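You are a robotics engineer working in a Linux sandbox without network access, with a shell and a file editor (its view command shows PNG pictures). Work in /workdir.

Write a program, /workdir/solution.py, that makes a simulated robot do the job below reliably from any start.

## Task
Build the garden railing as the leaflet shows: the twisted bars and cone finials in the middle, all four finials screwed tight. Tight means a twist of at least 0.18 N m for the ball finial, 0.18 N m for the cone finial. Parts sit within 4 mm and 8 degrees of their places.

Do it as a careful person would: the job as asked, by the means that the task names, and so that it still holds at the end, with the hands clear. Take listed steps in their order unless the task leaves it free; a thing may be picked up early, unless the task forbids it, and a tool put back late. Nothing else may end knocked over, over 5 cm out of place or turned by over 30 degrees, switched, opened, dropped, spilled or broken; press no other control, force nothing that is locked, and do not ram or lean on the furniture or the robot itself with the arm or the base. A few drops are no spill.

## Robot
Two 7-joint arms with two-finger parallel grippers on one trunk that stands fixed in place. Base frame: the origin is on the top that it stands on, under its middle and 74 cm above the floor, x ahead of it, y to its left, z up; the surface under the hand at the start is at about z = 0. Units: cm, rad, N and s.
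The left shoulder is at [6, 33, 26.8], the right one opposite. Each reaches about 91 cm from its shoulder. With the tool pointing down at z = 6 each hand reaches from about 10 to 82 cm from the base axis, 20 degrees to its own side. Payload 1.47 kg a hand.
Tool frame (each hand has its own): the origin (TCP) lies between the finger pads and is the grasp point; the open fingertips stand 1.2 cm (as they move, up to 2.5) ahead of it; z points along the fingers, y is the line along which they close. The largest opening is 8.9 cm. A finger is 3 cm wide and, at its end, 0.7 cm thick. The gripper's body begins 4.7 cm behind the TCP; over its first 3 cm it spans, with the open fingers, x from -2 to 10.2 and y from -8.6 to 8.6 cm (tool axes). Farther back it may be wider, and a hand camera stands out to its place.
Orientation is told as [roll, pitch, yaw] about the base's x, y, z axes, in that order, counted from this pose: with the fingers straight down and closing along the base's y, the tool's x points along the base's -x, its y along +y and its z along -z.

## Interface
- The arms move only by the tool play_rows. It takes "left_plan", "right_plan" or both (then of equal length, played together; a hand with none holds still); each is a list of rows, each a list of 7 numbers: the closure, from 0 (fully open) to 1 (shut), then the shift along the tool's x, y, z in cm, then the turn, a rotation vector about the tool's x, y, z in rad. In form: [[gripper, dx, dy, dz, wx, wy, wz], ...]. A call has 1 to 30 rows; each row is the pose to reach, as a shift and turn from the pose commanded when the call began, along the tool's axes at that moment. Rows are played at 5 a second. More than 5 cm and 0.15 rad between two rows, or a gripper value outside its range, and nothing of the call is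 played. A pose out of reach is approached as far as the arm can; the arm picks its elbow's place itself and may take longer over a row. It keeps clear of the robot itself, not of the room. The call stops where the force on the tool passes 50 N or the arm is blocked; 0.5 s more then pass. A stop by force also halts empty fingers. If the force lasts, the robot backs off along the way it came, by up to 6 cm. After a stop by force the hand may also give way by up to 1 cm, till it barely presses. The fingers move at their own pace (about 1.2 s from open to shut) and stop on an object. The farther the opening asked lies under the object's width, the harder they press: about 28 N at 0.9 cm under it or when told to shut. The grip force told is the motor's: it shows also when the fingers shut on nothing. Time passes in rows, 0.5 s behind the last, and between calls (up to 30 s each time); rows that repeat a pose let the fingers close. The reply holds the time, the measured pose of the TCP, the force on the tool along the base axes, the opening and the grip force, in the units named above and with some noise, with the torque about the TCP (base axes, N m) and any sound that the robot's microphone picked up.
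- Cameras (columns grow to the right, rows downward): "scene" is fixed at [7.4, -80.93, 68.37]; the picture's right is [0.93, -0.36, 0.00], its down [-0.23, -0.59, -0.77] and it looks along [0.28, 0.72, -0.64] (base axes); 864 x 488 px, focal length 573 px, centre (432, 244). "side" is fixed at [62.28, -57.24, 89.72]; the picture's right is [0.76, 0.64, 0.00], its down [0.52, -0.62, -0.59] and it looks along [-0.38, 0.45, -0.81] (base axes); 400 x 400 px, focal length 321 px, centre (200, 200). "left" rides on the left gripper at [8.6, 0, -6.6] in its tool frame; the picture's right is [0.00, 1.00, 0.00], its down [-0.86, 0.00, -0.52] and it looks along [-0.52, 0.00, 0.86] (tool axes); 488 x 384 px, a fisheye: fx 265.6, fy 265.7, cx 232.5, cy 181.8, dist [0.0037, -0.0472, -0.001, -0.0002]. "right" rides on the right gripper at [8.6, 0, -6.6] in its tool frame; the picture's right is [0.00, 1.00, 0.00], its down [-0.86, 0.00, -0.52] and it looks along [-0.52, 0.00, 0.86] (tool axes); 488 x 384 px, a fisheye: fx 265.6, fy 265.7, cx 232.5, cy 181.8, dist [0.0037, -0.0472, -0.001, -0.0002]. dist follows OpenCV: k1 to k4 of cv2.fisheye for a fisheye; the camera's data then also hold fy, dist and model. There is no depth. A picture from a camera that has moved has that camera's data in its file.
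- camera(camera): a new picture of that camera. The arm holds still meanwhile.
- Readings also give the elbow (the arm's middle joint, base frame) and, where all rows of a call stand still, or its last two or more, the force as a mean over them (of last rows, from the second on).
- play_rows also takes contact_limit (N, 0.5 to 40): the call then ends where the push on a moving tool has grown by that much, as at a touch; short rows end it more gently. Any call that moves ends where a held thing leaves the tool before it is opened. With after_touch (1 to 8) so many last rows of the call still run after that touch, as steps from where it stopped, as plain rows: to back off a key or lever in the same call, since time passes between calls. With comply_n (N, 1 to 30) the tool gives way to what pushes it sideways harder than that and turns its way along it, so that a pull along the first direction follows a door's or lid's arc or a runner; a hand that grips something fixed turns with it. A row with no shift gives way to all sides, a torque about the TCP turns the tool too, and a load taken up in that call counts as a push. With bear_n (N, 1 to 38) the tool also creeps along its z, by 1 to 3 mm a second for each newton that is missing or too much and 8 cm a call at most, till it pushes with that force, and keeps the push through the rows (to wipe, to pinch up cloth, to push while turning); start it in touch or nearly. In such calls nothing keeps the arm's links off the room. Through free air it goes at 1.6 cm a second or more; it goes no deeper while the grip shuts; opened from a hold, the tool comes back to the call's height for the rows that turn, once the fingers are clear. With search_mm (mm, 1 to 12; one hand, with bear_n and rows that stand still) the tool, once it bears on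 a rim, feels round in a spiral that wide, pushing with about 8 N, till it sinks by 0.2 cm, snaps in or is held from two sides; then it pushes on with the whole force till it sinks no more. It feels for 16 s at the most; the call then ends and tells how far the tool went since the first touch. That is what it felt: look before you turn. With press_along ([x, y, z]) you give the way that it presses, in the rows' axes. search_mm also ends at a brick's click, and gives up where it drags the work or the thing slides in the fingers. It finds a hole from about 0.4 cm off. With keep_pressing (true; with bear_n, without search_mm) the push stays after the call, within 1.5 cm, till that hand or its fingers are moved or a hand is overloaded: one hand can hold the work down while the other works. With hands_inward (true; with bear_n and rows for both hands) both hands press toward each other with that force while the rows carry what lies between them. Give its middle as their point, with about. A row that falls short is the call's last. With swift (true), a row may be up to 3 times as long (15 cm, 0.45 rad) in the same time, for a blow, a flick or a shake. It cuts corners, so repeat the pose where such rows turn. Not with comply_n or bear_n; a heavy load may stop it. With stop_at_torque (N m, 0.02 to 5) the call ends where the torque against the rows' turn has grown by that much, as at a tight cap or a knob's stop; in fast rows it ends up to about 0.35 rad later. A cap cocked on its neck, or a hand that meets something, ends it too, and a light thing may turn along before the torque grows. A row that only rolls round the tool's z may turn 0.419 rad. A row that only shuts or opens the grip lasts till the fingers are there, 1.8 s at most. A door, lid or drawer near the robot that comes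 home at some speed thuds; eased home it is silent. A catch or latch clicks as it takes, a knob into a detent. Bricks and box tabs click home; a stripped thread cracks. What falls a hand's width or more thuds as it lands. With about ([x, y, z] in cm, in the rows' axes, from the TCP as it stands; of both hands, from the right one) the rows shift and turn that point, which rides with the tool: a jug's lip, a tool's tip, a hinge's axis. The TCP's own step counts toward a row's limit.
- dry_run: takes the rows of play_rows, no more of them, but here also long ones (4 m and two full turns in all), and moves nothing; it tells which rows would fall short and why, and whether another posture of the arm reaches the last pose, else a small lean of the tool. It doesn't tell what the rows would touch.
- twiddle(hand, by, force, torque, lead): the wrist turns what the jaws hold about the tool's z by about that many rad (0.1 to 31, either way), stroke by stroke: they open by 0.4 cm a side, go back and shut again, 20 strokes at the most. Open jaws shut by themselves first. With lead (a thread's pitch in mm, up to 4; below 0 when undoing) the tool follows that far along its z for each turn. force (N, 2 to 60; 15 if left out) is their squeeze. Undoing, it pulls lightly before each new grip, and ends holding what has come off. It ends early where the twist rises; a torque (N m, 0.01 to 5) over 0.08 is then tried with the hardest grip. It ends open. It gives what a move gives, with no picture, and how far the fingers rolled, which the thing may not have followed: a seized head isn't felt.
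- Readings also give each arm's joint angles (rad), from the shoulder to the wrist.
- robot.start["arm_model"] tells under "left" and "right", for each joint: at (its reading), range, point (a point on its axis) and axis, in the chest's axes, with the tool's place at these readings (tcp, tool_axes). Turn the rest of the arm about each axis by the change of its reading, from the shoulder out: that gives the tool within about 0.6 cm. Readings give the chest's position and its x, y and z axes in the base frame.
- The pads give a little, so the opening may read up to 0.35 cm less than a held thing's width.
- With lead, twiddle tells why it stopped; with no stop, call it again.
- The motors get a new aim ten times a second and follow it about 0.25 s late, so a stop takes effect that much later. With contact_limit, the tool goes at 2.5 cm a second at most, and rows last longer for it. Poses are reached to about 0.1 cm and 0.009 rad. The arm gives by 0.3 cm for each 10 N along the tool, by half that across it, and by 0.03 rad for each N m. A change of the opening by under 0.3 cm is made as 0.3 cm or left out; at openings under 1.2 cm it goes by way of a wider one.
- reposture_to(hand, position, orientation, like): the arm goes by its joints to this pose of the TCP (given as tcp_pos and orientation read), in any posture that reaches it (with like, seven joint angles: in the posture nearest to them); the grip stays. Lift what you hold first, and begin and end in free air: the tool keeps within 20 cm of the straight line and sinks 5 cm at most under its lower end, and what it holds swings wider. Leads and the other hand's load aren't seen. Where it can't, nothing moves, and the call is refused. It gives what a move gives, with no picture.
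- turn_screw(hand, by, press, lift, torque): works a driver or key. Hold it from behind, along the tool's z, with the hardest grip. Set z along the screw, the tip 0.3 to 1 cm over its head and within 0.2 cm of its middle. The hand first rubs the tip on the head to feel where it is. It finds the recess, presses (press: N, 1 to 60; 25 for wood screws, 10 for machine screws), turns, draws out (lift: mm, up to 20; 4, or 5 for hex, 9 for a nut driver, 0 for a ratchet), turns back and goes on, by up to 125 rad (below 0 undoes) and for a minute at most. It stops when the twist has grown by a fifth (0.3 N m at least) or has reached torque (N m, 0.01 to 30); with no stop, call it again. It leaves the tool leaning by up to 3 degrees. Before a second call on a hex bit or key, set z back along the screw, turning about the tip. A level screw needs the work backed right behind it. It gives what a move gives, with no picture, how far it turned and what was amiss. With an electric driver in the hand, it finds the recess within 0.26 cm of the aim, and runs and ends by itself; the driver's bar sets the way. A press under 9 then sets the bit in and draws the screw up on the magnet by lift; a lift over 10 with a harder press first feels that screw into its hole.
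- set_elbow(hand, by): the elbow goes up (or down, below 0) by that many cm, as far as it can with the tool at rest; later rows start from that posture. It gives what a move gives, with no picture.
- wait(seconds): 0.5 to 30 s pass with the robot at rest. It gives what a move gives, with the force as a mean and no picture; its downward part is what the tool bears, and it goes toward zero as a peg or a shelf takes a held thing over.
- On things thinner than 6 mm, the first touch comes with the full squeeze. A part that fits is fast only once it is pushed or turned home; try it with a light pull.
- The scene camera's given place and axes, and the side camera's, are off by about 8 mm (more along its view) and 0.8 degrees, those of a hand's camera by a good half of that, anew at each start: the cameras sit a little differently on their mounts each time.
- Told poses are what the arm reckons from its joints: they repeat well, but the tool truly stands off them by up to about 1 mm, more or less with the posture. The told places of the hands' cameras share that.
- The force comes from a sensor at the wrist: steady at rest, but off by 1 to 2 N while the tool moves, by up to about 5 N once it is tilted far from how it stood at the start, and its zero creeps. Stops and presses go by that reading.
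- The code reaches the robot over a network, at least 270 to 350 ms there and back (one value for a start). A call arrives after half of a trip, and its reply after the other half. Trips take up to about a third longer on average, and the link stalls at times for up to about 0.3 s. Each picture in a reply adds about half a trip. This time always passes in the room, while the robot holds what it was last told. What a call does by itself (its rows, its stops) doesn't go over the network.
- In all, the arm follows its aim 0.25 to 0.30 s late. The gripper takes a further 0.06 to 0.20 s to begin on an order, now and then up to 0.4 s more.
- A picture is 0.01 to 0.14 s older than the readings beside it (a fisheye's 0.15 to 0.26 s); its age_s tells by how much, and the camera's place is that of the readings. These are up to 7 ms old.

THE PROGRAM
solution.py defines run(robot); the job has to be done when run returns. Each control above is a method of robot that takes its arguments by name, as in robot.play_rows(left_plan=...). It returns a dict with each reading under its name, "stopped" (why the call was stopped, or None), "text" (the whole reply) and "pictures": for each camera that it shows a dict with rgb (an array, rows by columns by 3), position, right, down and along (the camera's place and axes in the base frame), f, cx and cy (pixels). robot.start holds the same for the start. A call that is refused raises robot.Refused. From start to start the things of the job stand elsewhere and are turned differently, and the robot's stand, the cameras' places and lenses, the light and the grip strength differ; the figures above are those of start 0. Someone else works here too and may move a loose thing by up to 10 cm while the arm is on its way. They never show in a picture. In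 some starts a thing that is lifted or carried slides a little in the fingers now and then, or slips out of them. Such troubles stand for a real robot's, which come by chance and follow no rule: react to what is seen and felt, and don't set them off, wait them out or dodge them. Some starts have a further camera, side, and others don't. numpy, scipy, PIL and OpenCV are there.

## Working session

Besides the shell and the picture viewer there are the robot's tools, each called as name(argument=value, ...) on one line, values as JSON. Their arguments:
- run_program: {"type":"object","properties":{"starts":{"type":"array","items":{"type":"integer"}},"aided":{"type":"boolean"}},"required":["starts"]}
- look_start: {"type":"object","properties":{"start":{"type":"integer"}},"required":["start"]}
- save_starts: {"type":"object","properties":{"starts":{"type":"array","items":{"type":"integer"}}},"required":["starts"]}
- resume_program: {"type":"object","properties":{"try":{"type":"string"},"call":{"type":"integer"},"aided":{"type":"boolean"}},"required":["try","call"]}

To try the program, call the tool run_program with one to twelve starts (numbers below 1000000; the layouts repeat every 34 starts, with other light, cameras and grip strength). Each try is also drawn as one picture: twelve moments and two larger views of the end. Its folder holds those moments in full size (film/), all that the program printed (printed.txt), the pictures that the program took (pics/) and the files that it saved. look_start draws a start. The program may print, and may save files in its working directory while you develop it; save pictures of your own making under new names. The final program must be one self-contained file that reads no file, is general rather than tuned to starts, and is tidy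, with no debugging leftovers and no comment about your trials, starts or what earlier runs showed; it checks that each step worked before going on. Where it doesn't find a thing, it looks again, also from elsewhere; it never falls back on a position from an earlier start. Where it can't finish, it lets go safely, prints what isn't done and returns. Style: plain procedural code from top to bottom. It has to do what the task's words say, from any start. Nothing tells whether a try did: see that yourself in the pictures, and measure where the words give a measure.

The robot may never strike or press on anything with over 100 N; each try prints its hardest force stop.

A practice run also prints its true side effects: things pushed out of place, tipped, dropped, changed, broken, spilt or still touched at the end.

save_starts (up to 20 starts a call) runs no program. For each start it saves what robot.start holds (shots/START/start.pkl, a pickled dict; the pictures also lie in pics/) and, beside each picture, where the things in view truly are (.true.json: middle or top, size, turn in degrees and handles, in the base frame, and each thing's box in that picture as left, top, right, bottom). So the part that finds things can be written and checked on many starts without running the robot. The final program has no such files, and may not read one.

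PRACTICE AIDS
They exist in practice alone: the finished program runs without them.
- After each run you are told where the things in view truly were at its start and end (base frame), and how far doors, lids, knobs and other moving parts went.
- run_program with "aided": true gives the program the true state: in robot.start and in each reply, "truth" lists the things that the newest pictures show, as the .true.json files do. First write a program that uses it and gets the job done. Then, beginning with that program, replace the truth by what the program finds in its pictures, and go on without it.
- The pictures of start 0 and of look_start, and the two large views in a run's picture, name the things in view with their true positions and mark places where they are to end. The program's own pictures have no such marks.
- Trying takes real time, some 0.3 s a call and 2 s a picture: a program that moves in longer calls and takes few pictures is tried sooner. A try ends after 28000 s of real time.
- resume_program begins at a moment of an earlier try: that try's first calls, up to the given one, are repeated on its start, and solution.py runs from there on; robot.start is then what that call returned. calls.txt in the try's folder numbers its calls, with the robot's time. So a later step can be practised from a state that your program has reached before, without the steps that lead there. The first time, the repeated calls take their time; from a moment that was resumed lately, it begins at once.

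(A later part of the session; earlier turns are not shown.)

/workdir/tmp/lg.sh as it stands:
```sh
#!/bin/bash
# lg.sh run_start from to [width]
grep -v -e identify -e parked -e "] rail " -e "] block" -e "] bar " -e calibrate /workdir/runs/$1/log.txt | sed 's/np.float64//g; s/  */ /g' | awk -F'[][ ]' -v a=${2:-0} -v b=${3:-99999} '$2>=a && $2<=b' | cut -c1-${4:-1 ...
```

run_program(starts=[136,137,139,140,141,144,153,158], aided=true)

```text
start 136: the program ran to its end; ended at 2096 s after 897 calls; force stops 0; side effects: none; picture: runs/014_start136/film.png
truly, at the start (base frame, cm): foot rail middle [28.2, 1.2, 2.3], turned -176.0 degrees; plain bar middle [41.8, 36.2, 10.3], turned -91.0 degrees; copper knuckle middle [11.6, -16.2, 1.5], turned 59.0 degrees; twisted bar middle [41.9, 41.2, 10.3], turned -91.0 degrees; copper knuckle middle [22.9, -14.6, 1.5], turned 48.0 degrees; twisted bar middle [41.7, 31.2, 10.3], turned -91.0 degrees; copper knuckle middle [25.4, -43.0, 1.5], turned -121.0 degrees; plain bar middle [41.6, 26.2, 10.3], turned -91.0 degrees; copper knuckle middle [17.1, -10.9, 1.5], turned 127.0 degrees; straight rail middle [38.4, -28.4, 1.6], turned -91.0 degrees; scrolled rail middle [50.2, -27.6, 1.6], turned 77.0 degrees; ball finial middle [41.1, 14.2, 1.2], turned 62.0 degrees; cone finial middle [32.8, 38.0, 1.2], turned -18.0 degrees; cone finial middle [16.7, 23.8, 1.2], turned 96.0 degrees; ball finial middle [26.9, 43.5, 1.2], turned -36.0 degrees; rail rest middle [41.6, -28.5, 0.6], turned -91.0 degrees
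truly, at the end (base frame, cm): foot rail middle [28.2, 1.2, 2.3], turned -176.0 degrees; plain bar middle [40.2, 2.1, 10.7], turned -86.0 degrees; copper knuckle middle [40.1, 2.1, 17.0], turned -111.0 degrees; twisted bar middle [24.2, 0.9, 10.7], turned 92.0 degrees; copper knuckle middle [16.2, 0.2, 17.0], turned -67.0 degrees; twisted bar middle [32.2, 1.5, 10.7], turned 92.0 degrees; copper knuckle middle [32.2, 1.5, 17.0], turned -86.0 degrees; plain bar middle [16.2, 0.3, 10.7], turned -86.0 degrees; copper knuckle middle [24.2, 0.9, 17.0], turned 13.0 degrees; straight rail middle [28.2, 1.2, 15.1], turned 5.0 degrees; scrolled rail middle [28.2, 1.2, 20.1], turned -176.0 degrees; ball finial middle [17.4, -5.6, 1.2], turned -173.0 degrees; cone finial middle [32.2, 1.5, 22.0], turned 135.0 degrees; cone finial middle [24.2, 0.9, 22.0], turned 137.0 degrees; ball finial middle [26.9, 43.5, 1.2], turned -36.0 degrees
there is no way for the knuckle; looking again
the knuckle is not where it was; looking again
there is no way for the knuckle; looking again
The ball finial does not show in its seat; looking for it on the table.
The ball finial does not show in its seat; looking for it on the table.
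there is no way for the ball finial; looking again
Stopped: dev limit. Not done: ball finial, ball finial.
real time 2454 cpu 153 MB 220

start 137: the program ran to its end; ended at 926 s after 481 calls; force stops 0; side effects: none; picture: runs/014_start137/film.png
truly, at the start (base frame, cm): foot rail middle [27.6, -2.4, 2.3], turned 165.0 degrees; plain bar middle [44.4, 28.6, 10.3], turned -125.0 degrees; copper knuckle middle [30.1, -47.5, 1.5], turned 139.0 degrees; twisted bar middle [47.3, 32.7, 10.3], turned -125.0 degrees; copper knuckle middle [23.8, -21.0, 1.5], turned -26.0 degrees; twisted bar middle [41.6, 24.4, 10.3], turned -125.0 degrees; copper knuckle middle [22.1, -35.3, 1.5], turned -33.0 degrees; plain bar middle [38.7, 20.3, 10.3], turned -125.0 degrees; copper knuckle middle [8.8, -17.1, 1.5], turned 156.0 degrees; straight rail middle [39.1, -35.0, 1.6], turned -97.0 degrees; scrolled rail middle [48.0, -45.6, 1.6], turned 96.0 degrees; ball finial middle [16.1, 14.7, 1.2], turned 28.0 degrees; cone finial middle [18.9, 33.3, 1.2], turned 23.0 degrees; cone finial middle [27.2, 13.6, 1.2], turned -164.0 degrees; ball finial middle [24.7, 27.9, 2.0], turned -68.0 degrees; bar block middle [43.0, 26.5, 2.0], turned -125.0 degrees
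truly, at the end (base frame, cm): foot rail middle [27.6, -2.4, 2.3], turned 165.0 degrees; plain bar middle [39.2, -5.5, 10.7], turned -15.0 degrees; copper knuckle middle [39.3, -5.5, 17.0], turned -87.0 degrees; twisted bar middle [31.5, -3.4, 10.7], turned -105.0 degrees; copper knuckle middle [31.6, -3.4, 17.0], turned 49.0 degrees; twisted bar middle [23.7, -1.3, 10.7], turned 75.0 degrees; copper knuckle middle [22.2, -35.2, 1.5], turned -33.0 degrees; plain bar middle [16.0, 0.7, 10.7], turned -105.0 degrees; copper knuckle middle [8.9, -17.2, 1.5], turned 157.0 degrees; straight rail middle [27.6, -2.4, 15.1], turned -15.0 degrees; scrolled rail middle [48.0, -45.6, 1.6], turned 96.0 degrees; cone finial middle [18.9, 33.3, 1.2], turned 23.0 degrees; cone finial middle [27.2, 13.6, 1.2], turned -164.0 degrees; ball finial middle [24.7, 27.9, 2.0], turned -68.0 degrees; rail rest middle [42.3, -35.4, 0.6], turned -97.0 degrees
there is no way for the knuckle; looking again
there is no way for the knuckle; looking again
there is no way for the knuckle; looking again
there is no way for the knuckle; looking again
Stopped: dev limit. Not done: knuckle, knuckle, scrolled rail, cone finial, cone finial, ball finial, ball finial.
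real time 821 cpu 65 MB 219

start 139: the program ran to its end; ended at 573 s after 226 calls; force stops 0; side effects: none; picture: runs/014_start139/film.png
truly, at the start (base frame, cm): foot rail middle [22.9, -8.4, 2.3], turned -176.0 degrees; plain bar middle [44.4, 22.8, 10.3], turned -96.0 degrees; copper knuckle middle [29.5, -27.9, 1.5], turned 22.0 degrees; twisted bar middle [45.0, 27.7, 10.3], turned -96.0 degrees; copper knuckle middle [15.7, -36.9, 1.5], turned 173.0 degrees; twisted bar middle [43.9, 17.8, 10.3], turned -96.0 degrees; copper knuckle middle [32.5, -40.5, 1.5], turned 175.0 degrees; plain bar middle [43.4, 12.8, 10.3], turned -96.0 degrees; copper knuckle middle [21.2, -34.3, 1.5], turned -8.0 degrees; straight rail middle [38.5, -41.8, 1.6], turned -91.0 degrees; scrolled rail middle [44.9, -42.0, 2.8], turned -91.0 degrees; ball finial middle [21.8, 13.1, 1.2], turned 54.0 degrees; cone finial middle [33.3, 35.4, 1.2], turned 114.0 degrees; cone finial middle [12.0, 7.1, 2.8], turned -95.0 degrees; ball finial middle [20.8, 23.0, 1.2], turned 146.0 degrees; bar block middle [44.2, 20.3, 2.0], turned -96.0 degrees
truly, at the end (base frame, cm): foot rail middle [22.9, -8.4, 2.3], turned -176.0 degrees; plain bar middle [44.4, 22.8, 10.3], turned -96.0 degrees; copper knuckle middle [29.5, -27.9, 1.5], turned 22.0 degrees; twisted bar middle [19.0, -8.7, 10.7], turned 94.0 degrees; copper knuckle middle [15.7, -36.9, 1.5], turned 173.0 degrees; twisted bar middle [43.7, 15.1, 12.1], turned -96.0 degrees; copper knuckle middle [32.5, -40.5, 1.5], turned 175.0 degrees; plain bar middle [43.3, 12.2, 10.3], turned -96.0 degrees; copper knuckle middle [21.2, -34.3, 1.5], turned -8.0 degrees; straight rail middle [38.5, -41.8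, 1.6], turned -91.0 degrees; scrolled rail middle [44.9, -42.0, 2.8], turned -91.0 degrees; ball finial middle [21.8, 13.1, 1.2], turned 54.0 degrees; cone finial middle [33.3, 35.4, 1.2], turned 114.0 degrees; cone finial middle [12.0, 7.1, 2.8], turned -95.0 degrees; ball finial middle [20.8, 23.0, 1.2], turned 146.0 degrees
the twisted bar does not go in; looking again
Stopped: neither hand can bring a twisted bar to its place. Not done: twisted bar, plain bar, plain bar, straight rail, knuckle, knuckle, knuckle, knuckle, scrolled rail, cone finial, cone finial, ball finial, ball finial.
real time 555 cpu 46 MB 216

start 140: the program ran to its end; ended at 1111 s after 565 calls; force stops 0; side effects: none; picture: runs/014_start140/film.png
truly, at the start (base frame, cm): foot rail middle [23.5, -12.0, 2.3], turned -90.0 degrees; plain bar middle [42.3, 9.9, 10.3], turned -86.0 degrees; twisted bar middle [42.0, 14.9, 10.3], turned -86.0 degrees; copper knuckle middle [39.1, -11.0, 1.5], turned 74.0 degrees; twisted bar middle [42.7, 4.9, 10.3], turned -86.0 degrees; copper knuckle middle [29.5, -45.3, 1.5], turned -29.0 degrees; plain bar middle [43.0, -0.1, 10.3], turned -86.0 degrees; copper knuckle middle [24.3, -56.0, 1.5], turned 136.0 degrees; straight rail middle [36.8, -36.5, 1.6], turned -80.0 degrees; scrolled rail middle [43.1, -35.4, 2.8], turned -80.0 degrees; ball finial middle [21.2, 12.9, 1.2], turned 137.0 degrees; cone finial middle [22.8, 33.1, 1.2], turned -140.0 degrees; cone finial middle [29.5, 11.5, 1.2], turned 67.0 degrees; ball finial middle [23.6, 22.1, 2.0], turned -77.0 degrees; bar block middle [42.5, 7.4, 2.0], turned -86.0 degrees; railing leaflet middle [60.4, -8.8, 13.3], turned -89.0 degrees
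truly, at the end (base frame, cm): foot rail middle [23.5, -12.0, 2.3], turned -90.0 degrees; plain bar middle [23.5, -24.0, 10.7], turned 90.0 degrees; copper knuckle middle [23.5, -0.1, 17.0], turned 3.0 degrees; twisted bar middle [23.5, -16.0, 10.7], turned 180.0 degrees; copper knuckle middle [23.5, -24.0, 17.0], turned -76.0 degrees; twisted bar middle [23.5, -8.0, 10.7], turned 0.0 degrees; copper knuckle middle [23.5, -8.1, 17.0], turned 120.0 degrees; plain bar middle [23.5, 0.0, 10.7], turned 0.0 degrees; copper knuckle middle [23.5, -15.9, 17.0], turned -45.0 degrees; straight rail middle [23.5, -11.9, 15.1], turned 90.0 degrees; scrolled rail middle [23.5, -12.0, 20.1], turned -90.0 degrees; ball finial middle [21.2, 12.9, 1.2], turned 137.0 degrees; cone finial middle [22.8, 33.0, 1.2], turned -140.0 degrees; cone finial middle [46.0, 31.6, 1.2], turned -174.0 degrees; ball finial middle [23.6, 22.1, 2.0], turned -77.0 degrees
the cone finial has left the fingers; looking again
there is no way for the cone finial; looking again
there is no way for the cone finial; looking again
there is no way for the cone finial; looking again
Stopped: dev limit. Not done: cone finial, cone finial, ball finial, ball finial.
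real time 1045 cpu 80 MB 217

start 141: the program ran to its end; ended at 891 s after 429 calls; force stops 0; side effects: none; picture: runs/014_start141/film.png
truly, at the start (base frame, cm): foot rail middle [28.5, -7.0, 2.3], turned -90.0 degrees; plain bar middle [38.2, 24.8, 10.3], turned -77.0 degrees; copper knuckle middle [43.3, -6.5, 1.5], turned -146.0 degrees; twisted bar middle [37.0, 29.7, 10.3], turned -77.0 degrees; copper knuckle middle [17.0, -10.7, 1.5], turned 176.0 degrees; twisted bar middle [39.3, 20.0, 10.3], turned -77.0 degrees; copper knuckle middle [17.7, -44.5, 1.5], turned -172.0 degrees; plain bar middle [40.5, 15.1, 10.3], turned -77.0 degrees; copper knuckle middle [8.4, -23.1, 1.5], turned -121.0 degrees; straight rail middle [43.7, -27.6, 1.6], turned -79.0 degrees; scrolled rail middle [52.5, -12.5, 1.6], turned 91.0 degrees; ball finial middle [11.0, 17.4, 1.2], turned 167.0 degrees; cone finial middle [33.1, 37.4, 1.2], turned 76.0 degrees; cone finial middle [22.3, 13.9, 1.2], turned 118.0 degrees; ball finial middle [17.2, 25.6, 2.0], turned -127.0 degrees; bar block middle [38.8, 22.4, 2.0], turned -77.0 degrees
truly, at the end (base frame, cm): foot rail middle [28.5, -7.0, 2.3], turned -90.0 degrees; plain bar middle [28.5, -19.0, 10.7], turned 0.0 degrees; copper knuckle middle [28.5, -19.0, 17.0], turned 154.0 degrees; twisted bar middle [28.5, -11.0, 10.7], turned 180.0 degrees; copper knuckle middle [28.5, -11.1, 17.0], turned -155.0 degrees; twisted bar middle [28.5, -3.0, 10.7], turned 0.0 degrees; copper knuckle middle [28.6, -6.0, 17.0], turned -137.0 degrees; plain bar middle [28.5, 5.0, 10.7], turned 180.0 degrees; copper knuckle middle [8.4, -23.1, 1.5], turned -121.0 degrees; straight rail middle [28.5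, -7.0, 15.1], turned -90.0 degrees; scrolled rail middle [52.5, -12.5, 1.6], turned 91.0 degrees; ball finial middle [11.0, 17.4, 1.2], turned 167.0 degrees; cone finial middle [33.1, 37.4, 1.2], turned 76.0 degrees; cone finial middle [22.3, 13.9, 1.2], turned 118.0 degrees; ball finial middle [17.2, 25.6, 2.0], turned -127.0 degrees
The knuckle does not show in its seat; looking for it on the table.
Stopped: the knuckle cannot be fitted. Not done: knuckle, knuckle, scrolled rail, cone finial, cone finial, ball finial, ball finial.
real time 817 cpu 121 MB 220

start 144: the program ran to its end; ended at 926 s after 389 calls; force stops 5, the hardest at 66 N; side effects: none; picture: runs/014_start144/film.png
truly, at the start (base frame, cm): foot rail middle [24.5, -1.0, 2.3], turned 4.0 degrees; plain bar middle [34.7, 27.2, 10.3], turned -66.0 degrees; copper knuckle middle [50.9, -16.1, 1.5], turned -141.0 degrees; twisted bar middle [32.6, 31.7, 10.3], turned -66.0 degrees; copper knuckle middle [5.7, -20.0, 1.5], turned -32.0 degrees; twisted bar middle [36.7, 22.6, 10.3], turned -66.0 degrees; copper knuckle middle [17.6, -60.1, 1.5], turned 127.0 degrees; plain bar middle [38.8, 18.1, 10.3], turned -66.0 degrees; copper knuckle middle [14.0, -17.8, 1.5], turned 62.0 degrees; straight rail middle [31.9, -37.5, 1.6], turned -108.0 degrees; scrolled rail middle [42.4, -27.3, 2.5], turned 75.0 degrees; ball finial middle [18.7, 21.7, 2.0], turned -76.0 degrees; cone finial middle [18.6, 30.7, 2.8], turned -85.0 degrees; cone finial middle [22.4, 15.2, 1.2], turned -100.0 degrees; ball finial middle [13.3, 24.9, 2.0], turned -92.0 degrees; railing leaflet middle [65.6, -2.3, 13.3], turned -91.0 degrees
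truly, at the end (base frame, cm): foot rail middle [24.5, -1.0, 2.3], turned 4.0 degrees; plain bar middle [32.6, 29.1, 10.3], turned -73.0 degrees; copper knuckle middle [50.9, -16.1, 1.5], turned -141.0 degrees; twisted bar middle [20.5, -1.3, 10.7], turned -86.0 degrees; copper knuckle middle [5.7, -20.0, 1.5], turned -32.0 degrees; twisted bar middle [44.6, 11.2, 2.5], turned 107.0 degrees; copper knuckle middle [17.6, -60.1, 1.5], turned 127.0 degrees; plain bar middle [35.3, 20.1, 10.3], turned -73.0 degrees; copper knuckle middle [14.0, -17.8, 1.5], turned 62.0 degrees; straight rail middle [31.9, -37.5, 1.6], turned -108.0 degrees; scrolled rail middle [42.4, -27.3, 2.5], turned 75.0 degrees; ball finial middle [18.7, 21.7, 2.0], turned -76.0 degrees; cone finial middle [18.6, 30.7, 2.8], turned -85.0 degrees; cone finial middle [22.4, 15.2, 1.2], turned -100.0 degrees; ball finial middle [13.3, 24.9, 2.0], turned -92.0 degrees
the twisted bar does not go in; looking again
the twisted bar has left the fingers; looking again
the twisted bar is not where it was; looking again
the twisted bar does not go in; looking again
Stopped: dev limit. Not done: twisted bar, plain bar, plain bar, straight rail, knuckle, knuckle, knuckle, knuckle, scrolled rail, cone finial, cone finial, ball finial, ball finial.
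real time 879 cpu 66 MB 219

start 153: the program ran to its end; ended at 495 s after 240 calls; force stops 0; side effects: none; picture: runs/014_start153/film.png
truly, at the start (base frame, cm): foot rail middle [42.0, 15.6, 2.3], turned -171.0 degrees; plain bar middle [75.2, -15.9, 10.3], turned 167.0 degrees; copper knuckle middle [36.6, -20.6, 1.5], turned 91.0 degrees; twisted bar middle [80.1, -17.0, 10.3], turned 167.0 degrees; copper knuckle middle [6.7, -13.7, 1.5], turned 164.0 degrees; twisted bar middle [70.4, -14.8, 10.3], turned 167.0 degrees; copper knuckle middle [18.4, 7.5, 1.5], turned -84.0 degrees; plain bar middle [65.5, -13.6, 10.3], turned 167.0 degrees; copper knuckle middle [8.9, 0.6, 1.5], turned -150.0 degrees; straight rail middle [24.0, -8.2, 1.6], turned 171.0 degrees; scrolled rail middle [6.7, 16.6, 1.6], turned 18.0 degrees; ball finial middle [51.5, -9.7, 1.2], turned -162.0 degrees; cone finial middle [75.2, 14.8, 2.8], turned -169.0 degrees; cone finial middle [57.2, -1.5, 1.2], turned 144.0 degrees; ball finial middle [75.0, 3.4, 2.0], turned -171.0 degrees; railing leaflet middle [41.5, -36.6, 13.3], turned -180.0 degrees
truly, at the end (base frame, cm): foot rail middle [42.0, 15.6, 2.3], turned -171.0 degrees; plain bar middle [53.9, 17.6, 10.7], turned -81.0 degrees; copper knuckle middle [36.6, -20.6, 1.5], turned 91.0 degrees; twisted bar middle [46.0, 16.3, 10.7], turned -81.0 degrees; copper knuckle middle [6.7, -13.7, 1.5], turned 164.0 degrees; twisted bar middle [38.1, 15.0, 10.7], turned -81.0 degrees; copper knuckle middle [18.4, 7.5, 1.5], turned -84.0 degrees; plain bar middle [30.2, 13.7, 10.7], turned 99.0 degrees; copper knuckle middle [8.9, 0.6, 1.5], turned -150.0 degrees; straight rail middle [24.0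, -8.2, 1.6], turned 171.0 degrees; scrolled rail middle [6.7, 16.6, 1.6], turned 18.0 degrees; ball finial middle [51.5, -9.7, 1.2], turned -162.0 degrees; cone finial middle [75.2, 14.8, 2.8], turned -169.0 degrees; cone finial middle [57.2, -1.5, 1.2], turned 144.0 degrees; ball finial middle [75.0, 3.4, 2.0], turned -171.0 degrees
Stopped: the straight rail cannot be fitted. Not done: straight rail, knuckle, knuckle, knuckle, knuckle, scrolled rail, cone finial, cone finial, ball finial, ball finial.
real time 480 cpu 44 MB 219

start 158: the program ran to its end; ended at 688 s after 293 calls; force stops 0; side effects: none; picture: runs/014_start158/film.png
truly, at the start (base frame, cm): foot rail middle [25.6, -18.3, 2.3], turned -95.0 degrees; plain bar middle [38.5, 20.3, 10.3], turned -79.0 degrees; copper knuckle middle [24.7, -38.9, 1.5], turned 10.0 degrees; twisted bar middle [37.6, 25.3, 10.3], turned -79.0 degrees; copper knuckle middle [2.7, -22.2, 1.5], turned 35.0 degrees; twisted bar middle [39.5, 15.4, 10.3], turned -79.0 degrees; copper knuckle middle [33.0, -47.9, 1.5], turned -95.0 degrees; plain bar middle [40.4, 10.5, 10.3], turned -79.0 degrees; copper knuckle middle [20.9, -52.7, 1.5], turned 57.0 degrees; straight rail middle [38.9, -42.1, 1.6], turned -92.0 degrees; scrolled rail middle [50.4, -30.8, 1.6], turned -89.0 degrees; ball finial middle [14.1, 8.3, 2.0], turned -78.0 degrees; cone finial middle [16.1, 22.8, 1.2], turned -68.0 degrees; cone finial middle [25.3, 5.0, 1.2], turned 142.0 degrees; ball finial middle [14.9, 16.1, 1.2], turned -52.0 degrees; rail rest middle [42.1, -42.2, 0.6], turned -92.0 degrees
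truly, at the end (base frame, cm): foot rail middle [25.5, -18.3, 2.3], turned -95.0 degrees; plain bar middle [42.5, 12.3, 4.6], turned 43.0 degrees; copper knuckle middle [24.7, -38.9, 1.5], turned 10.0 degrees; twisted bar middle [25.1, -22.3, 10.7], turned 175.0 degrees; copper knuckle middle [2.7, -22.2, 1.5], turned 35.0 degrees; twisted bar middle [25.8, -14.3, 10.7], turned -5.0 degrees; copper knuckle middle [33.0, -47.9, 1.5], turned -95.0 degrees; plain bar middle [24.4, -30.3, 10.7], turned -5.0 degrees; copper knuckle middle [20.9, -52.7, 1.5], turned 57.0 degrees; straight rail middle [38.9, -42.1, 1.6], turned -92.0 degrees; scrolled rail middle [50.4, -30.8, 1.6], turned -89.0 degrees; ball finial middle [14.1, 8.3, 2.0], turned -78.0 degrees; cone finial middle [16.1, 22.8, 1.2], turned -68.0 degrees; cone finial middle [25.3, 5.0, 1.2], turned 142.0 degrees; ball finial middle [14.9, 16.1, 1.2], turned -52.0 degrees
the plain bar does not go in; looking again
Stopped: neither hand can bring a plain bar to its place. Not done: plain bar, straight rail, knuckle, knuckle, knuckle, knuckle, scrolled rail, cone finial, cone finial, ball finial, ball finial.
real time 673 cpu 37 MB 214
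```

```bash
cd /workdir; tmp/lg.sh 014_start139 195 330; echo; tmp/lg.sh 014_start158 360 480; echo; tmp/lg.sh 014_start144 195 290
```

```text
[195 p26] MOVE [18.8, -8.83, 17.38] [-0.011, 0.016, 1.64] F [0.5, -0.1, -2.0] gap 0.81 the left tool went since the first touch: [-0.21, 0.08, -3.4] stopped in row 3 (lef
[195 p26] press 1.18 [18.8, -8.83, 17.38] [-0.011, 0.016, 1.64] F [0.5, -0.1, -2.0] gap 0.81 the left tool went since the first touch: [-0.21, 0.08, -3.4] stopped in row 
[197 p26] down -0.01 [18.82, -8.85, 17.39] [-0.011, 0.016, 1.64] F [0.6, 0.1, -2.3] gap 0.81
[202 p27] railing [0.035 0.019] 0.83
[202 p27] check twisted [((-0.09), 0.67), ((0.3), 0.56), ((1.43), 0.4), ((2.01), 0.45), ((2.2), 0.4), ((3.23), 0.22)]
[202 p27] TRUE twisted bar [19.0, -8.7, 10.7] [1.2, 20.2] 94.0 0
[202 p27] PLAN twisted 4.0 left 7.2 0 False [43.985 17.825 0.8 ]
[210 p28] refit twisted [-0.049 -0.021 -0. ] 0.0 0.89 1
[213 p28] TRUE twisted bar [43.9, 17.8, 10.3] [0.8, 19.8] -96.0 0
[219 p28] grip [43.94, 17.81, 17.06] [0.003, 0.002, -1.681] F [0.3, -0.2, 0.2] gap 0.81
[236 p30] held twisted [ 0.096 -0.127 0. 0.004 -0.008 0. ] 0.79
[236 p30] held twisted [ 0.096 -0.127 0. 0.004 -0.008 0. ] 0.79
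[236 p30] railing [-0.016 -0.023] 0.86
[245 p30] over [-0.004 0.035]
[247 p30] MOVE [25.88, -8.23, 20.89] [-0.005, 0.009, 1.646] F [0.6, 0.0, -2.0] gap 0.81
[247 p30] gauge 0.03 [ 0.6 0. -2. ]
[256 p32] held twisted [ 0.06 -0.004 0. 0. -0.001 0. ] 0.84
[256 p32] held twisted [ 0.06 -0.004 0. 0. -0.001 0. ] 0.84
[256 p32] railing [-0.013 0.005] 0.91
[264 p32] over [-0.044 -0.049]
[264 p32] TRUE twisted bar [19.0, -8.7, 10.7] [1.2, 20.2] 94.0 0
[267 p32] MOVE [26.8, -8.23, 20.88] [-0.005, 0.009, 1.646] F [0.7, -0.2, -1.9] gap 0.81
[267 p32] in -0.01 [26.8, -8.23, 20.88] [-0.005, 0.009, 1.646] F [0.7, -0.2, -1.9] gap 0.81
[284 p32] press 4.51 [26.86, -7.99, 20.8] [0.002, 0.014, 1.627] F [-0.1, -0.1, 3.4] gap 0.81 the left tool went since the first touch: [-0.01, 0.32, -0.07]
[293 p34] held twisted [0.179 0.005 0. 0.001 0.033 0. ] 0.78
[293 p34] held twisted [0.179 0.005 0. 0.001 0.033 0. ] 0.78
[293 p34] railing [0. 0.012] 0.92
[302 p34] over [0.057 0.051]
[302 p34] TRUE twisted bar [19.0, -8.7, 10.7] [1.2, 20.2] 94.0 0
[304 p34] in -0.08 [26.79, -8.5, 20.8] [-0.007, -0.031, 1.66] F [0.8, -0.2, -1.9] gap 0.81
[322 p34] press 4.45 [26.8, -8.32, 20.73] [-0.01, -0.026, 1.641] F [0.2, 0.2, 3.0] gap 0.81 the left tool went since the first touch: [0.0, 0.24, -0.08]
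[330 p36] held twisted [ 0.21 0.001 0. -0.002 0.032 0. ] 0.66
[330 p36] held twisted [ 0.21 0.001 0. -0.002 0.032 0. ] 0.66
[330 p36] railing [0.004 0.004] 0.89

[366 p39] held plain [ 0.085 -0.013 -0. -0. 0.018 -0. ] 0.9
[366 p39] held plain [ 0.085 -0.013 -0. -0. 0.018 -0. ] 0.9
[366 p39] railing [ 0.01 -0.038] 0.75
[374 p39] over [-0.034 0.009]
[374 p39] TRUE plain bar [24.9, -30.4, 14.5] [5.0, 24.0] 177.0 2
[377 p39] in -0.08 [24.76, -30.4, 20.73] [-0.005, 0.037, 3.074] F [0.1, -0.5, -1.9] gap 0.81
[394 p39] press 4.44 [24.55, -30.36, 20.65] [0.002, 0.045, 3.052] F [0.4, -0.6, 2.7] gap 0.81 the right tool went since the first touch: [-0.25, 0.03, -0.07]
[402 p41] held plain [ 0.117 -0.055 0. -0. 0.017 0. ] 0.91
[402 p41] held plain [ 0.117 -0.055 0. -0. 0.017 0. ] 0.91
[402 p41] railing [0.002 0.006] 0.71
[411 p41] over [-0.019 -0.029]
[411 p41] TRUE plain bar [25.0, -30.3, 14.5] [5.0, 24.1] -178.0 1
[414 p41] in -0.11 [24.87, -30.33, 20.69] [0.001, 0.021, 3.081] F [0.1, -0.3, -1.9] gap 0.81
[431 p41] press 4.42 [24.94, -30.03, 20.62] [0.004, 0.021, 3.058] F [-1.0, -1.9, 3.9] gap 0.81 the right tool went since the first touch: [0.02, 0.28, -0.06]
[439 p43] held plain [ 0.133 -0.026 -0. 0.007 0.026 0. ] 0.91
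[439 p43] held plain [ 0.133 -0.026 -0. 0.007 0.026 0. ] 0.91
[439 p43] railing [-0.006 0.016] 0.72
[448 p43] over [-0.061 0.062]
[448 p43] TRUE plain bar [24.8, -30.4, 14.6] [5.0, 24.1] -173.0 0
[451 p43] in -0.18 [24.8, -30.44, 20.62] [-0.009, 0.009, 3.077] F [0.2, -0.5, -2.0] gap 0.81
[468 p43] press 4.37 [24.63, -30.46, 20.57] [-0.01, 0.007, 3.056] F [0.0, -0.7, 4.9] gap 0.81 the right tool went since the first touch: [-0.22, 0.0, -0.05]
[477 p45] held plain [ 0.141 -0.041 -0. -0. 0.031 0. ] 0.88
[477 p45] held plain [ 0.141 -0.041 -0. -0. 0.031 0. ] 0.88
[477 p45] railing [ 0. -0.025] 0.74

[200 p29] held twisted [ 0.089 0.01 0. -0.004 0.01 0. ] 0.79
[200 p29] held twisted [ 0.089 0.01 0. -0.004 0.01 0. ] 0.79
[200 p29] railing [-0.015 0.015] 0.95
[209 p29] over [-0.036 0.006]
[209 p29] TRUE twisted bar [20.4, -1.5, 14.5] [4.9, 24.0] -83.0 0
[212 p29] in -0.05 [20.44, -1.64, 20.72] [0.004, -0.009, 1.653] F [0.1, 0.1, -1.6] gap 0.79
[229 p29] press 4.47 [20.27, -1.66, 20.64] [0.0, -0.004, 1.64] F [0.2, -0.4, 4.1] gap 0.79 the left tool went since the first touch: [-0.22, 0.05, -0.06]
[237 p31] held twisted [-0.33 0.032 -0. -0.009 -0.027 0. ] 0.82
[237 p31] held twisted [-0.33 0.032 -0. -0.009 -0.027 0. ] 0.82
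[237 p31] railing [ 0.007 -0.01 ] 0.95
[246 p31] over [ 0.023 -0.022]
[246 p31] TRUE twisted bar [20.4, -1.3, 14.6] [5.0, 24.1] -76.0 2
[248 p31] in -0.12 [20.51, -1.33, 20.64] [0.011, 0.016, 1.649] F [-0.3, 0.3, -1.9] gap 0.79
[266 p31] press 4.46 [20.3, -1.43, 20.62] [0.007, 0.026, 1.634] F [0.4, -0.2, 3.9] gap 0.79 the left tool went since the first touch: [-0.23, -0.01, 0.0]
[273 p33] held twisted [-0.107 0.017 0. 0.001 -0.036 0. ] 0.84
[273 p33] held twisted [-0.107 0.017 0. 0.001 -0.036 0. ] 0.84
[273 p33] railing [-0.007 0.006] 0.96
[282 p33] over [ 0.016 -0.033]
[282 p33] TRUE twisted bar [20.5, -1.3, 14.5] [5.0, 24.1] -74.0 2
[284 p33] in -0.11 [20.53, -1.24, 20.65] [0.012, 0.049, 1.658] F [0.0, 0.5, -1.6] gap 0.79
```

```bash
cd /workdir; for r in 136 137 139 140 141 144 153 158; do echo -n "$r: "; grep -E "\] (in |gauge|PLAN)" runs/014_start$r/log.txt | awk '{ if ($3=="PLAN") printf " |%s ", substr($4,1,2); else if ($3=="gauge") printf "g%s ", $4; else printf "%s ", $4}' | cut -c1-420; echo; done; tmp/lg.sh 014_start144 130 200
```

```text
136:  |tw g-0.0 -0.83  |tw g-0.01 -0.77  |pl g0.03 -0.78  |pl g-0.0 -0.74  |st -0.86  |kn -0.76  |kn -0.79  |kn  |kn  |kn  |kn -0.04  |kn  |kn  |kn -0.75  |sc -0.80  |co  |co g0.04 -0.01  |co  |co g0.02 0.01  |ba  |ba g1.38 -0.72  |ba  |ba  |ba g1.39 -0.66  |ba 

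137:  |tw g0.04 -0.81  |tw g0.1 -0.25  |pl g2.58 -0.73  |pl g-0.03 -0.81  |st -0.74  |kn -0.78  |kn -0.77  |kn  |kn  |kn  |kn  |kn  |kn 

139:  |tw g0.04 -0.01  |tw g0.03 -0.01 -0.08 -0.11 -0.18 -0.23 

140:  |tw g0.02 -0.77  |tw g0.09 -0.18  |pl g0.02 -0.78  |pl g-0.0 -0.80  |st -0.78  |kn -0.83  |kn -0.77  |kn -0.82  |kn -0.79  |sc -0.73  |co  |co  |co  |co  |co 

141:  |tw g0.02 -0.76  |tw g0.01 -0.78  |pl g0.13 -0.82  |pl g0.0 -0.78  |st -0.78  |kn -0.73  |kn -0.77  |kn -0.49  |kn  |kn  |kn  |kn  |kn  |kn  |kn  |kn  |kn  |kn  |kn 

144:  |tw g0.02 -0.03 -0.05 -0.12 -0.11 -0.09  |tw  |tw g-0.02 -0.79  |tw  |tw  |tw  |tw  |tw  |tw  |tw  |tw  |tw  |tw g-0.08 0.13 0.12 0.12 0.11 0.13 

153:  |tw g0.02 -0.76  |tw g0.01 -0.88  |pl g0.03 -0.01 -0.08  |pl g-0.01 -0.82  |st  |st  |st  |st  |st  |st  |st  |st  |st  |st  |st  |st 

158:  |tw g-0.01 -0.84  |tw g-0.0 -0.88  |pl g0.05 -0.01 -0.08 -0.11 -0.18 -0.19  |pl g0.02 -0.83 

[145 p25] held twisted [ 0.016 -0.06 0. 0.004 -0.01 -0. ] 0.86
[145 p25] held twisted [ 0.016 -0.06 0. 0.004 -0.01 -0. ] 0.86
[145 p25] railing [-0.027 -0.03 ] 0.94
[154 p25] over [ 0.001 -0.024]
[156 p25] MOVE [19.43, -1.49, 20.77] [-0.007, 0.009, 1.639] F [0.0, -0.1, -1.2] gap 0.79
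[156 p25] gauge 0.02 [ 0. -0.1 -1.2]
[164 p27] held twisted [ 0.074 0.008 0. 0.001 0.005 -0. ] 0.86
[164 p27] held twisted [ 0.074 0.008 0. 0.001 0.005 -0. ] 0.86
[164 p27] railing [0.01 0.001] 0.96
[173 p27] over [-0.005 -0.042]
[173 p27] TRUE twisted bar [20.5, -1.3, 14.5] [4.9, 24.0] -86.0 1
[175 p27] MOVE [20.47, -1.4, 20.74] [0.0, 0.01, 1.639] F [0.0, -0.1, -1.7] gap 0.79
[175 p27] in -0.03 [20.47, -1.4, 20.74] [0.0, 0.01, 1.639] F [0.0, -0.1, -1.7] gap 0.79
[193 p27] press 4.53 [20.24, -1.42, 20.7] [-0.004, 0.009, 1.622] F [1.1, -0.6, 2.6] gap 0.79 the left tool went since the first touch: [-0.24, 0.05, -0.05]
[200 p29] held twisted [ 0.089 0.01 0. -0.004 0.01 0. ] 0.79
[200 p29] held twisted [ 0.089 0.01 0. -0.004 0.01 0. ] 0.79
[200 p29] railing [-0.015 0.015] 0.95
```

```bash
cd /workdir; ls; wc -l dev/*.py solution.py; cat dev/build.sh; cat dev/p1_shapes.py
```

```text
data
dev
pics
runs
shots
solution.py
start0
tmp
    26 dev/base0.py
    45 dev/base1.py
    43 dev/e1.py
    49 dev/e2.py
    41 dev/e3.py
    19 dev/e4.py
    49 dev/e5.py
    40 dev/e6.py
    36 dev/exp_common.py
    40 dev/hooks.py
   223 dev/p1_shapes.py
   382 dev/p2_motion.py
   207 dev/p3_vision.py
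   500 dev/p4_find.py
   597 dev/p5_steps.py
   106 dev/vis0.py
  1949 solution.py
  4352 total
#!/bin/bash
cd /workdir/dev; cat p1_shapes.py p2_motion.py p3_vision.py hooks.py p4_find.py p5_steps.py "$@" > ../solution.py
"""Builds the garden railing of the leaflet with two arms and their hand cameras.

Order of work: twisted bars, plain bars, straight rail, knuckles, scrolled rail, cone finials, ball finials.
Every part is located by fitting its outline to pictures, measured again in the fingers, and checked in its place.
Lengths are in cm, angles in rad. A pose is a 4 x 4 matrix in the base frame.
"""
import cv2
import numpy as np
from scipy.spatial.transform import Rotation

HANDS = ("left", "right")
S = {}  # what the program knows: robot, readings, commanded poses, camera mounts and the things on the table


class Stuck(Exception):
    """A step cannot be done."""


class Astray(Exception):
    """A thing is not where it was thought to be, or a move did not go as planned."""


# ---------------------------------------------------------------- poses

UP = np.array([0.0, 0.0, 1.0])
DOWNWARD = np.diag([-1.0, 1.0, -1.0])


def turn(vector):
    return cv2.Rodrigues(np.asarray(vector, float))[0]


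def turn_vector(matrix):
    return Rotation.from_matrix(matrix).as_rotvec()


def pose(place=(0, 0, 0), axes=None):
    result = np.eye(4)
    result[:3, 3] = place
    if axes is not None:
        result[:3, :3] = axes
    return result


def flat_pose(x, y, z, yaw):
    return pose((x, y, z), turn((0, 0, yaw)))


def tool_pose(place, yaw, pitch=0.0, roll=0.0):
    return pose(place, turn((0, 0, yaw)) @ turn((0, pitch, 0)) @ turn((roll, 0, 0)) @ DOWNWARD)


def inverse(frame):
    return pose(-frame[:3, :3].T @ frame[:3, 3], frame[:3, :3].T)


def apply(frame, points):
    return np.asarray(points, float) @ frame[:3, :3].T + frame[:3, 3]


def shifted(frame, by):
    return pose(frame[:3, 3] + by, frame[:3, :3])


def raised(frame, by):
    return shifted(frame, UP * by)


def nudged(frame, six):
    """The frame, shifted along and turned about its own axes."""
    return frame @ pose(six[:3], turn(six[3:6]))


def between(first, second, share):
    step = turn_vector(first[:3, :3].T @ second[:3, :3])
    return pose(first[:3, 3] * (1 - share) + second[:3, 3] * share, first[:3, :3] @ turn(step * share))


def apart(first, second):
    """Distance and angle between two poses."""
    return norm(first[:3, 3] - second[:3, 3]), norm(turn_vector(first[:3, :3].T @ second[:3, :3]))


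def norm(vector):
    return float(np.linalg.norm(vector))


def wrap(angle, period=2 * np.pi):
    return (angle + period / 2) % period - period / 2


def heading(vector):
    return float(np.arctan2(vector[1], vector[0]))


def lean(frame):
    return float(np.arccos(np.clip(frame[2, 2], -1, 1)))


def aligning(axis, wanted):
    """The smallest turn that takes one direction to another."""
    cross = np.cross(axis, wanted)
    return turn(cross / max(norm(cross), 1e-9) * np.arctan2(norm(cross), axis @ wanted))


# ---------------------------------------------------------------- shapes of the parts

SOCKET_X = (-12.0, -4.0, 4.0, 12.0)
SOCKET_TOP, SOCKET_FLOOR = 4.6, 1.2
BAR_BODY, BAR_LENGTH, PIN_RADIUS = 13.5, 19.0, 0.4
RAIL_THICK, KNUCKLE_HIGH = 0.8, 3.0
BLOCK_X, BLOCK_TOP, BLOCK_FLOOR = (-7.5, -2.5, 2.5, 7.5), 4.0, 0.8
LEAFLET_SIDE = [(-9.5, 0.1), (9.1, 26.5), (9.3, 26.3)]
SCROLL = [(13.9, 0), (14.7, 0.2), (15.3, 0.75), (15.6, 1.6), (15.45, 2.4), (14.95, 2.95), (14.3, 3.17), (13.7, 2.95),
          (13.3, 2.45), (13.2, 2)]
# Edge colours weigh the rise of R, G and B from a part to the wood round it; the fourth number weighs any change.
IRON, COPPER, BRASS = (1, 0.3, -0.3, 0), (-0.7, 1.2, 0.8, 0), (0, -0.25, 1.6, 0)
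STEEL, MIRROR, HOLE = (0, 0, 0, 1), (0, 0, 0, 0), (0.6, 0.7, 0.7, 0)
BARS, RAILS, FINIALS = ("twisted", "plain"), ("straight", "scrolled"), ("cone", "ball")
PROFILES = {  # (radius, height) from the foot up
    "knuckle": [(0.91, 0), (1.12, 0.5), (1.28, 1), (1.35, 1.5), (1.28, 2), (1.12, 2.5), (0.91, 3)],
    "ball": [(1.15, 0), (1.15, 0.3), (0.72, 0.92), (0.7, 1.2), (0.88, 1.5), (1.13, 1.8), (1.31, 2.2), (1.35, 2.55),
             (1.28, 3), (1.11, 3.3), (0.86, 3.6), (0.52, 3.8), (0.1, 3.9)],
    "cone": [(1.15, 0), (1.15, 0.3), (0.72, 0.9), (0.71, 1.2), (0.92, 1.5), (1.18, 1.8), (1.29, 2.1), (1.27, 2.4),
             (1.08, 3), (0.9, 3.5), (0.13, 5.5)],
}


def rectangle(half_x, half_y, x=0.0, y=0.0):
    return [(x - half_x, y - half_y), (x + half_x, y - half_y), (x + half_x, y + half_y), (x - half_x, y + half_y)]


def circle(radius, count=24, x=0.0, y=0.0):
    return [(x + radius * np.cos(a), y + radius * np.sin(a)) for a in np.arange(count) * 2 * np.pi / count]


def level(polygon, z):
    return np.array([[x, y, z] for x, y in polygon], float)


def prism(polygon, low, high):
    return np.vstack([level(polygon, low), level(polygon, high)])


def lathed(profile):
    return [np.vstack([level(circle(a[0]), a[1]), level(circle(b[0]), b[1])]) for a, b in zip(profile, profile[1:])]


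def shape(solids, holes=(), colours=None, rim_colour=HOLE):
    """Convex solids with their edge colours, and holes as (rim, lower rim or None)."""
    pieces = [*solids, *[rim for hole in holes for rim in hole if rim is not None]]
    ends = np.cumsum([0] + [len(piece) for piece in pieces])
    index = iter(np.arange(a, b) for a, b in zip(ends, ends[1:]))
    colours = list(colours or [IRON] * len(solids)) + [rim_colour] * (len(pieces) - len(solids))
    return {"points": np.vstack(pieces), "solids": [next(index) for _ in solids],
            "holes": [[None if rim is None else next(index) for rim in hole] for hole in holes],
            "colours": np.repeat(np.float32(colours), np.diff(ends), axis=0)}


def joined(parts):
    """One shape from (shape, pose) pairs, without their holes."""
    return shape([apply(frame, model["points"][index]) for model, frame in parts for index in model["solids"]], (),
                 [model["colours"][index[0]] for model, _ in parts for index in model["solids"]])


def make_shapes():
    feet = [prism([(x - 1.48, -5), (x, -6.77), (x + 1.48, -5), (x + 1.48, 5), (x, 6.77), (x - 1.48, 5)], 0, 0.9)
            for x in (-14.04, 14.04)]
    sockets = [prism(rectangle(1.3, 1.3, x), 2.6, SOCKET_TOP) for x in SOCKET_X]
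    rail_holes = [(level(circle(0.48, 16, x), RAIL_THICK), level(circle(0.48, 16, x), 0)) for x in SOCKET_X]
    scrolls = [prism(SCROLL, -1.2, 1.2)[:, [0, 2, 1]] * (side, 1, 1) for side in (1, -1)]
    square = rectangle(0.6, 0.6)
    rings = [level(rectangle(0.53, 0.53), 4.2 + k / 2) @ turn((0, 0, k * np.pi / 8)).T for k in range(17)]
    twist = [prism(square, 0, 4.2), prism(square, 12.2, BAR_BODY), *[np.vstack(pair) for pair in zip(rings, rings[1:])]]
    pin = [prism(circle(PIN_RADIUS, 16), BAR_BODY, BAR_LENGTH - 1), prism(circle(PIN_RADIUS, 20), BAR_LENGTH - 1, BAR_LENGTH)]
    shapes = {
        "foot": shape([prism(rectangle(16, 1.6), 0.9, 2.6), *feet, *sockets],
                      [(level(rectangle(0.68, 0.68, x), SOCKET_TOP), None) for x in SOCKET_X]),
        "plain": shape([prism(square, 0, BAR_BODY), *pin], (), [IRON, MIRROR, STEEL]),
        "twisted": shape([*twist, *pin], (), [IRON] * len(twist) + [MIRROR, STEEL]),
        "straight": shape([prism(rectangle(13.8, 1.2), 0, RAIL_THICK)], rail_holes),
        "scrolled": shape([prism(rectangle(13.9, 1.2), 0, RAIL_THICK), *scrolls], rail_holes),
        "pin": shape(pin, [(level(circle(PIN_RADIUS, 20), BAR_LENGTH), None)], [MIRROR, STEEL], STEEL),
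        "block": shape([prism(rectangle(10.5, 3.75), 0, BLOCK_TOP)], (), [STEEL]),
        "leaflet": shape([np.array([(x, y, z) for x in (-21, 21) for y, z in LEAFLET_SIDE])], (), [STEEL]),
    }
    for kind, profile in PROFILES.items():
        holes = [(level(circle(0.46), KNUCKLE_HIGH), None)] if kind == "knuckle" else []
        shapes[kind] = shape(lathed(profile), holes, [COPPER if kind == "knuckle" else BRASS] * (len(profile) - 1))
    return shapes


SHAPES = make_shapes()
COUNTS = {"twisted": 2, "plain": 2, "straight": 1, "scrolled": 1, "knuckle": 4, "cone": 2, "ball": 2}
MIDDLES = {"foot": 0, "block": 0, "leaflet": 0, "twisted": 8, "plain": 8, "straight": 0.4, "scrolled": 0.4, "knuckle": 1.5, "ball": 2, "cone": 2.1}
BOXES = {  # what the hands keep clear of: (middle, half sizes, rounding, and any roll) in the thing's own frame
    "foot": [((0, 0, 2.3), (16, 1.6, 2.3), 0), ((-14, 0, 0.5), (1.5, 6.8, 0.5), 0), ((14, 0, 0.5), (1.5, 6.8, 0.5), 0)],
    **{kind: [((0, 0, 6.7), (0.1, 0.1, 6.1), 0.65), ((0, 0, 16), (0, 0, 2.65), 0.45)] for kind in BARS},
    "straight": [((0, 0, 0.4), (13.8, 1.2, 0.4), 0)],
    "scrolled": [((0, 0, 0.4), (14, 1.2, 0.4), 0), *[((x, 0, 1.6), (1.2, 1.2, 1.6), 0) for x in (-14.4, 14.4)]],
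    "knuckle": [((0, 0, 1.5), (0, 0, 0.4), 1.35)],
    "ball": [((0, 0, 1.7), (0, 0, 0.9), 1.35)],
    "cone": [((0, 0, 1.6), (0, 0, 0.8), 1.3), ((0, 0, 4), (0, 0, 0.9), 0.7)],
    "block": [((0, 0, 2), (10.5, 3.75, 2), 0)],
    "leaflet": [((0, 1.4, 12.2), (21.4, 16.2, 2), 0.15, 0.958), ((0, 5, 8), (21, 4.5, 8), 0.7)],
}


def tip_ahead(gap):
    """How far the fingertips stand ahead of the TCP at this opening."""
    return 5.5 * np.sqrt(1 - (gap / 11 - 0.16) ** 2) - 3.0


def finger_solids(gap):
    tip, inner = tip_ahead(gap), gap / 2
    finger = [prism(rectangle(1.5, 0.35, 0, inner + 0.35), tip - 1.6, tip),
              prism(rectangle(1.5, 0.7, 0, inner + 0.7), tip - 4.5, tip - 1.6),
              np.vstack([level(rectangle(1.5, 1.0, 0, inner + 1.3), tip - 4.3),
                         level(rectangle(1.5, 2.0, 0, inner + 2.2), tip - 7.3)])]
    return [piece * (1, side, 1) for piece in finger for side in (1, -1)]


PALM = np.vstack([level(rectangle(2, 4.2), -4.7), level(rectangle(2.3, 5.2), -8), level(rectangle(3.7, 4.5), -13)])
```

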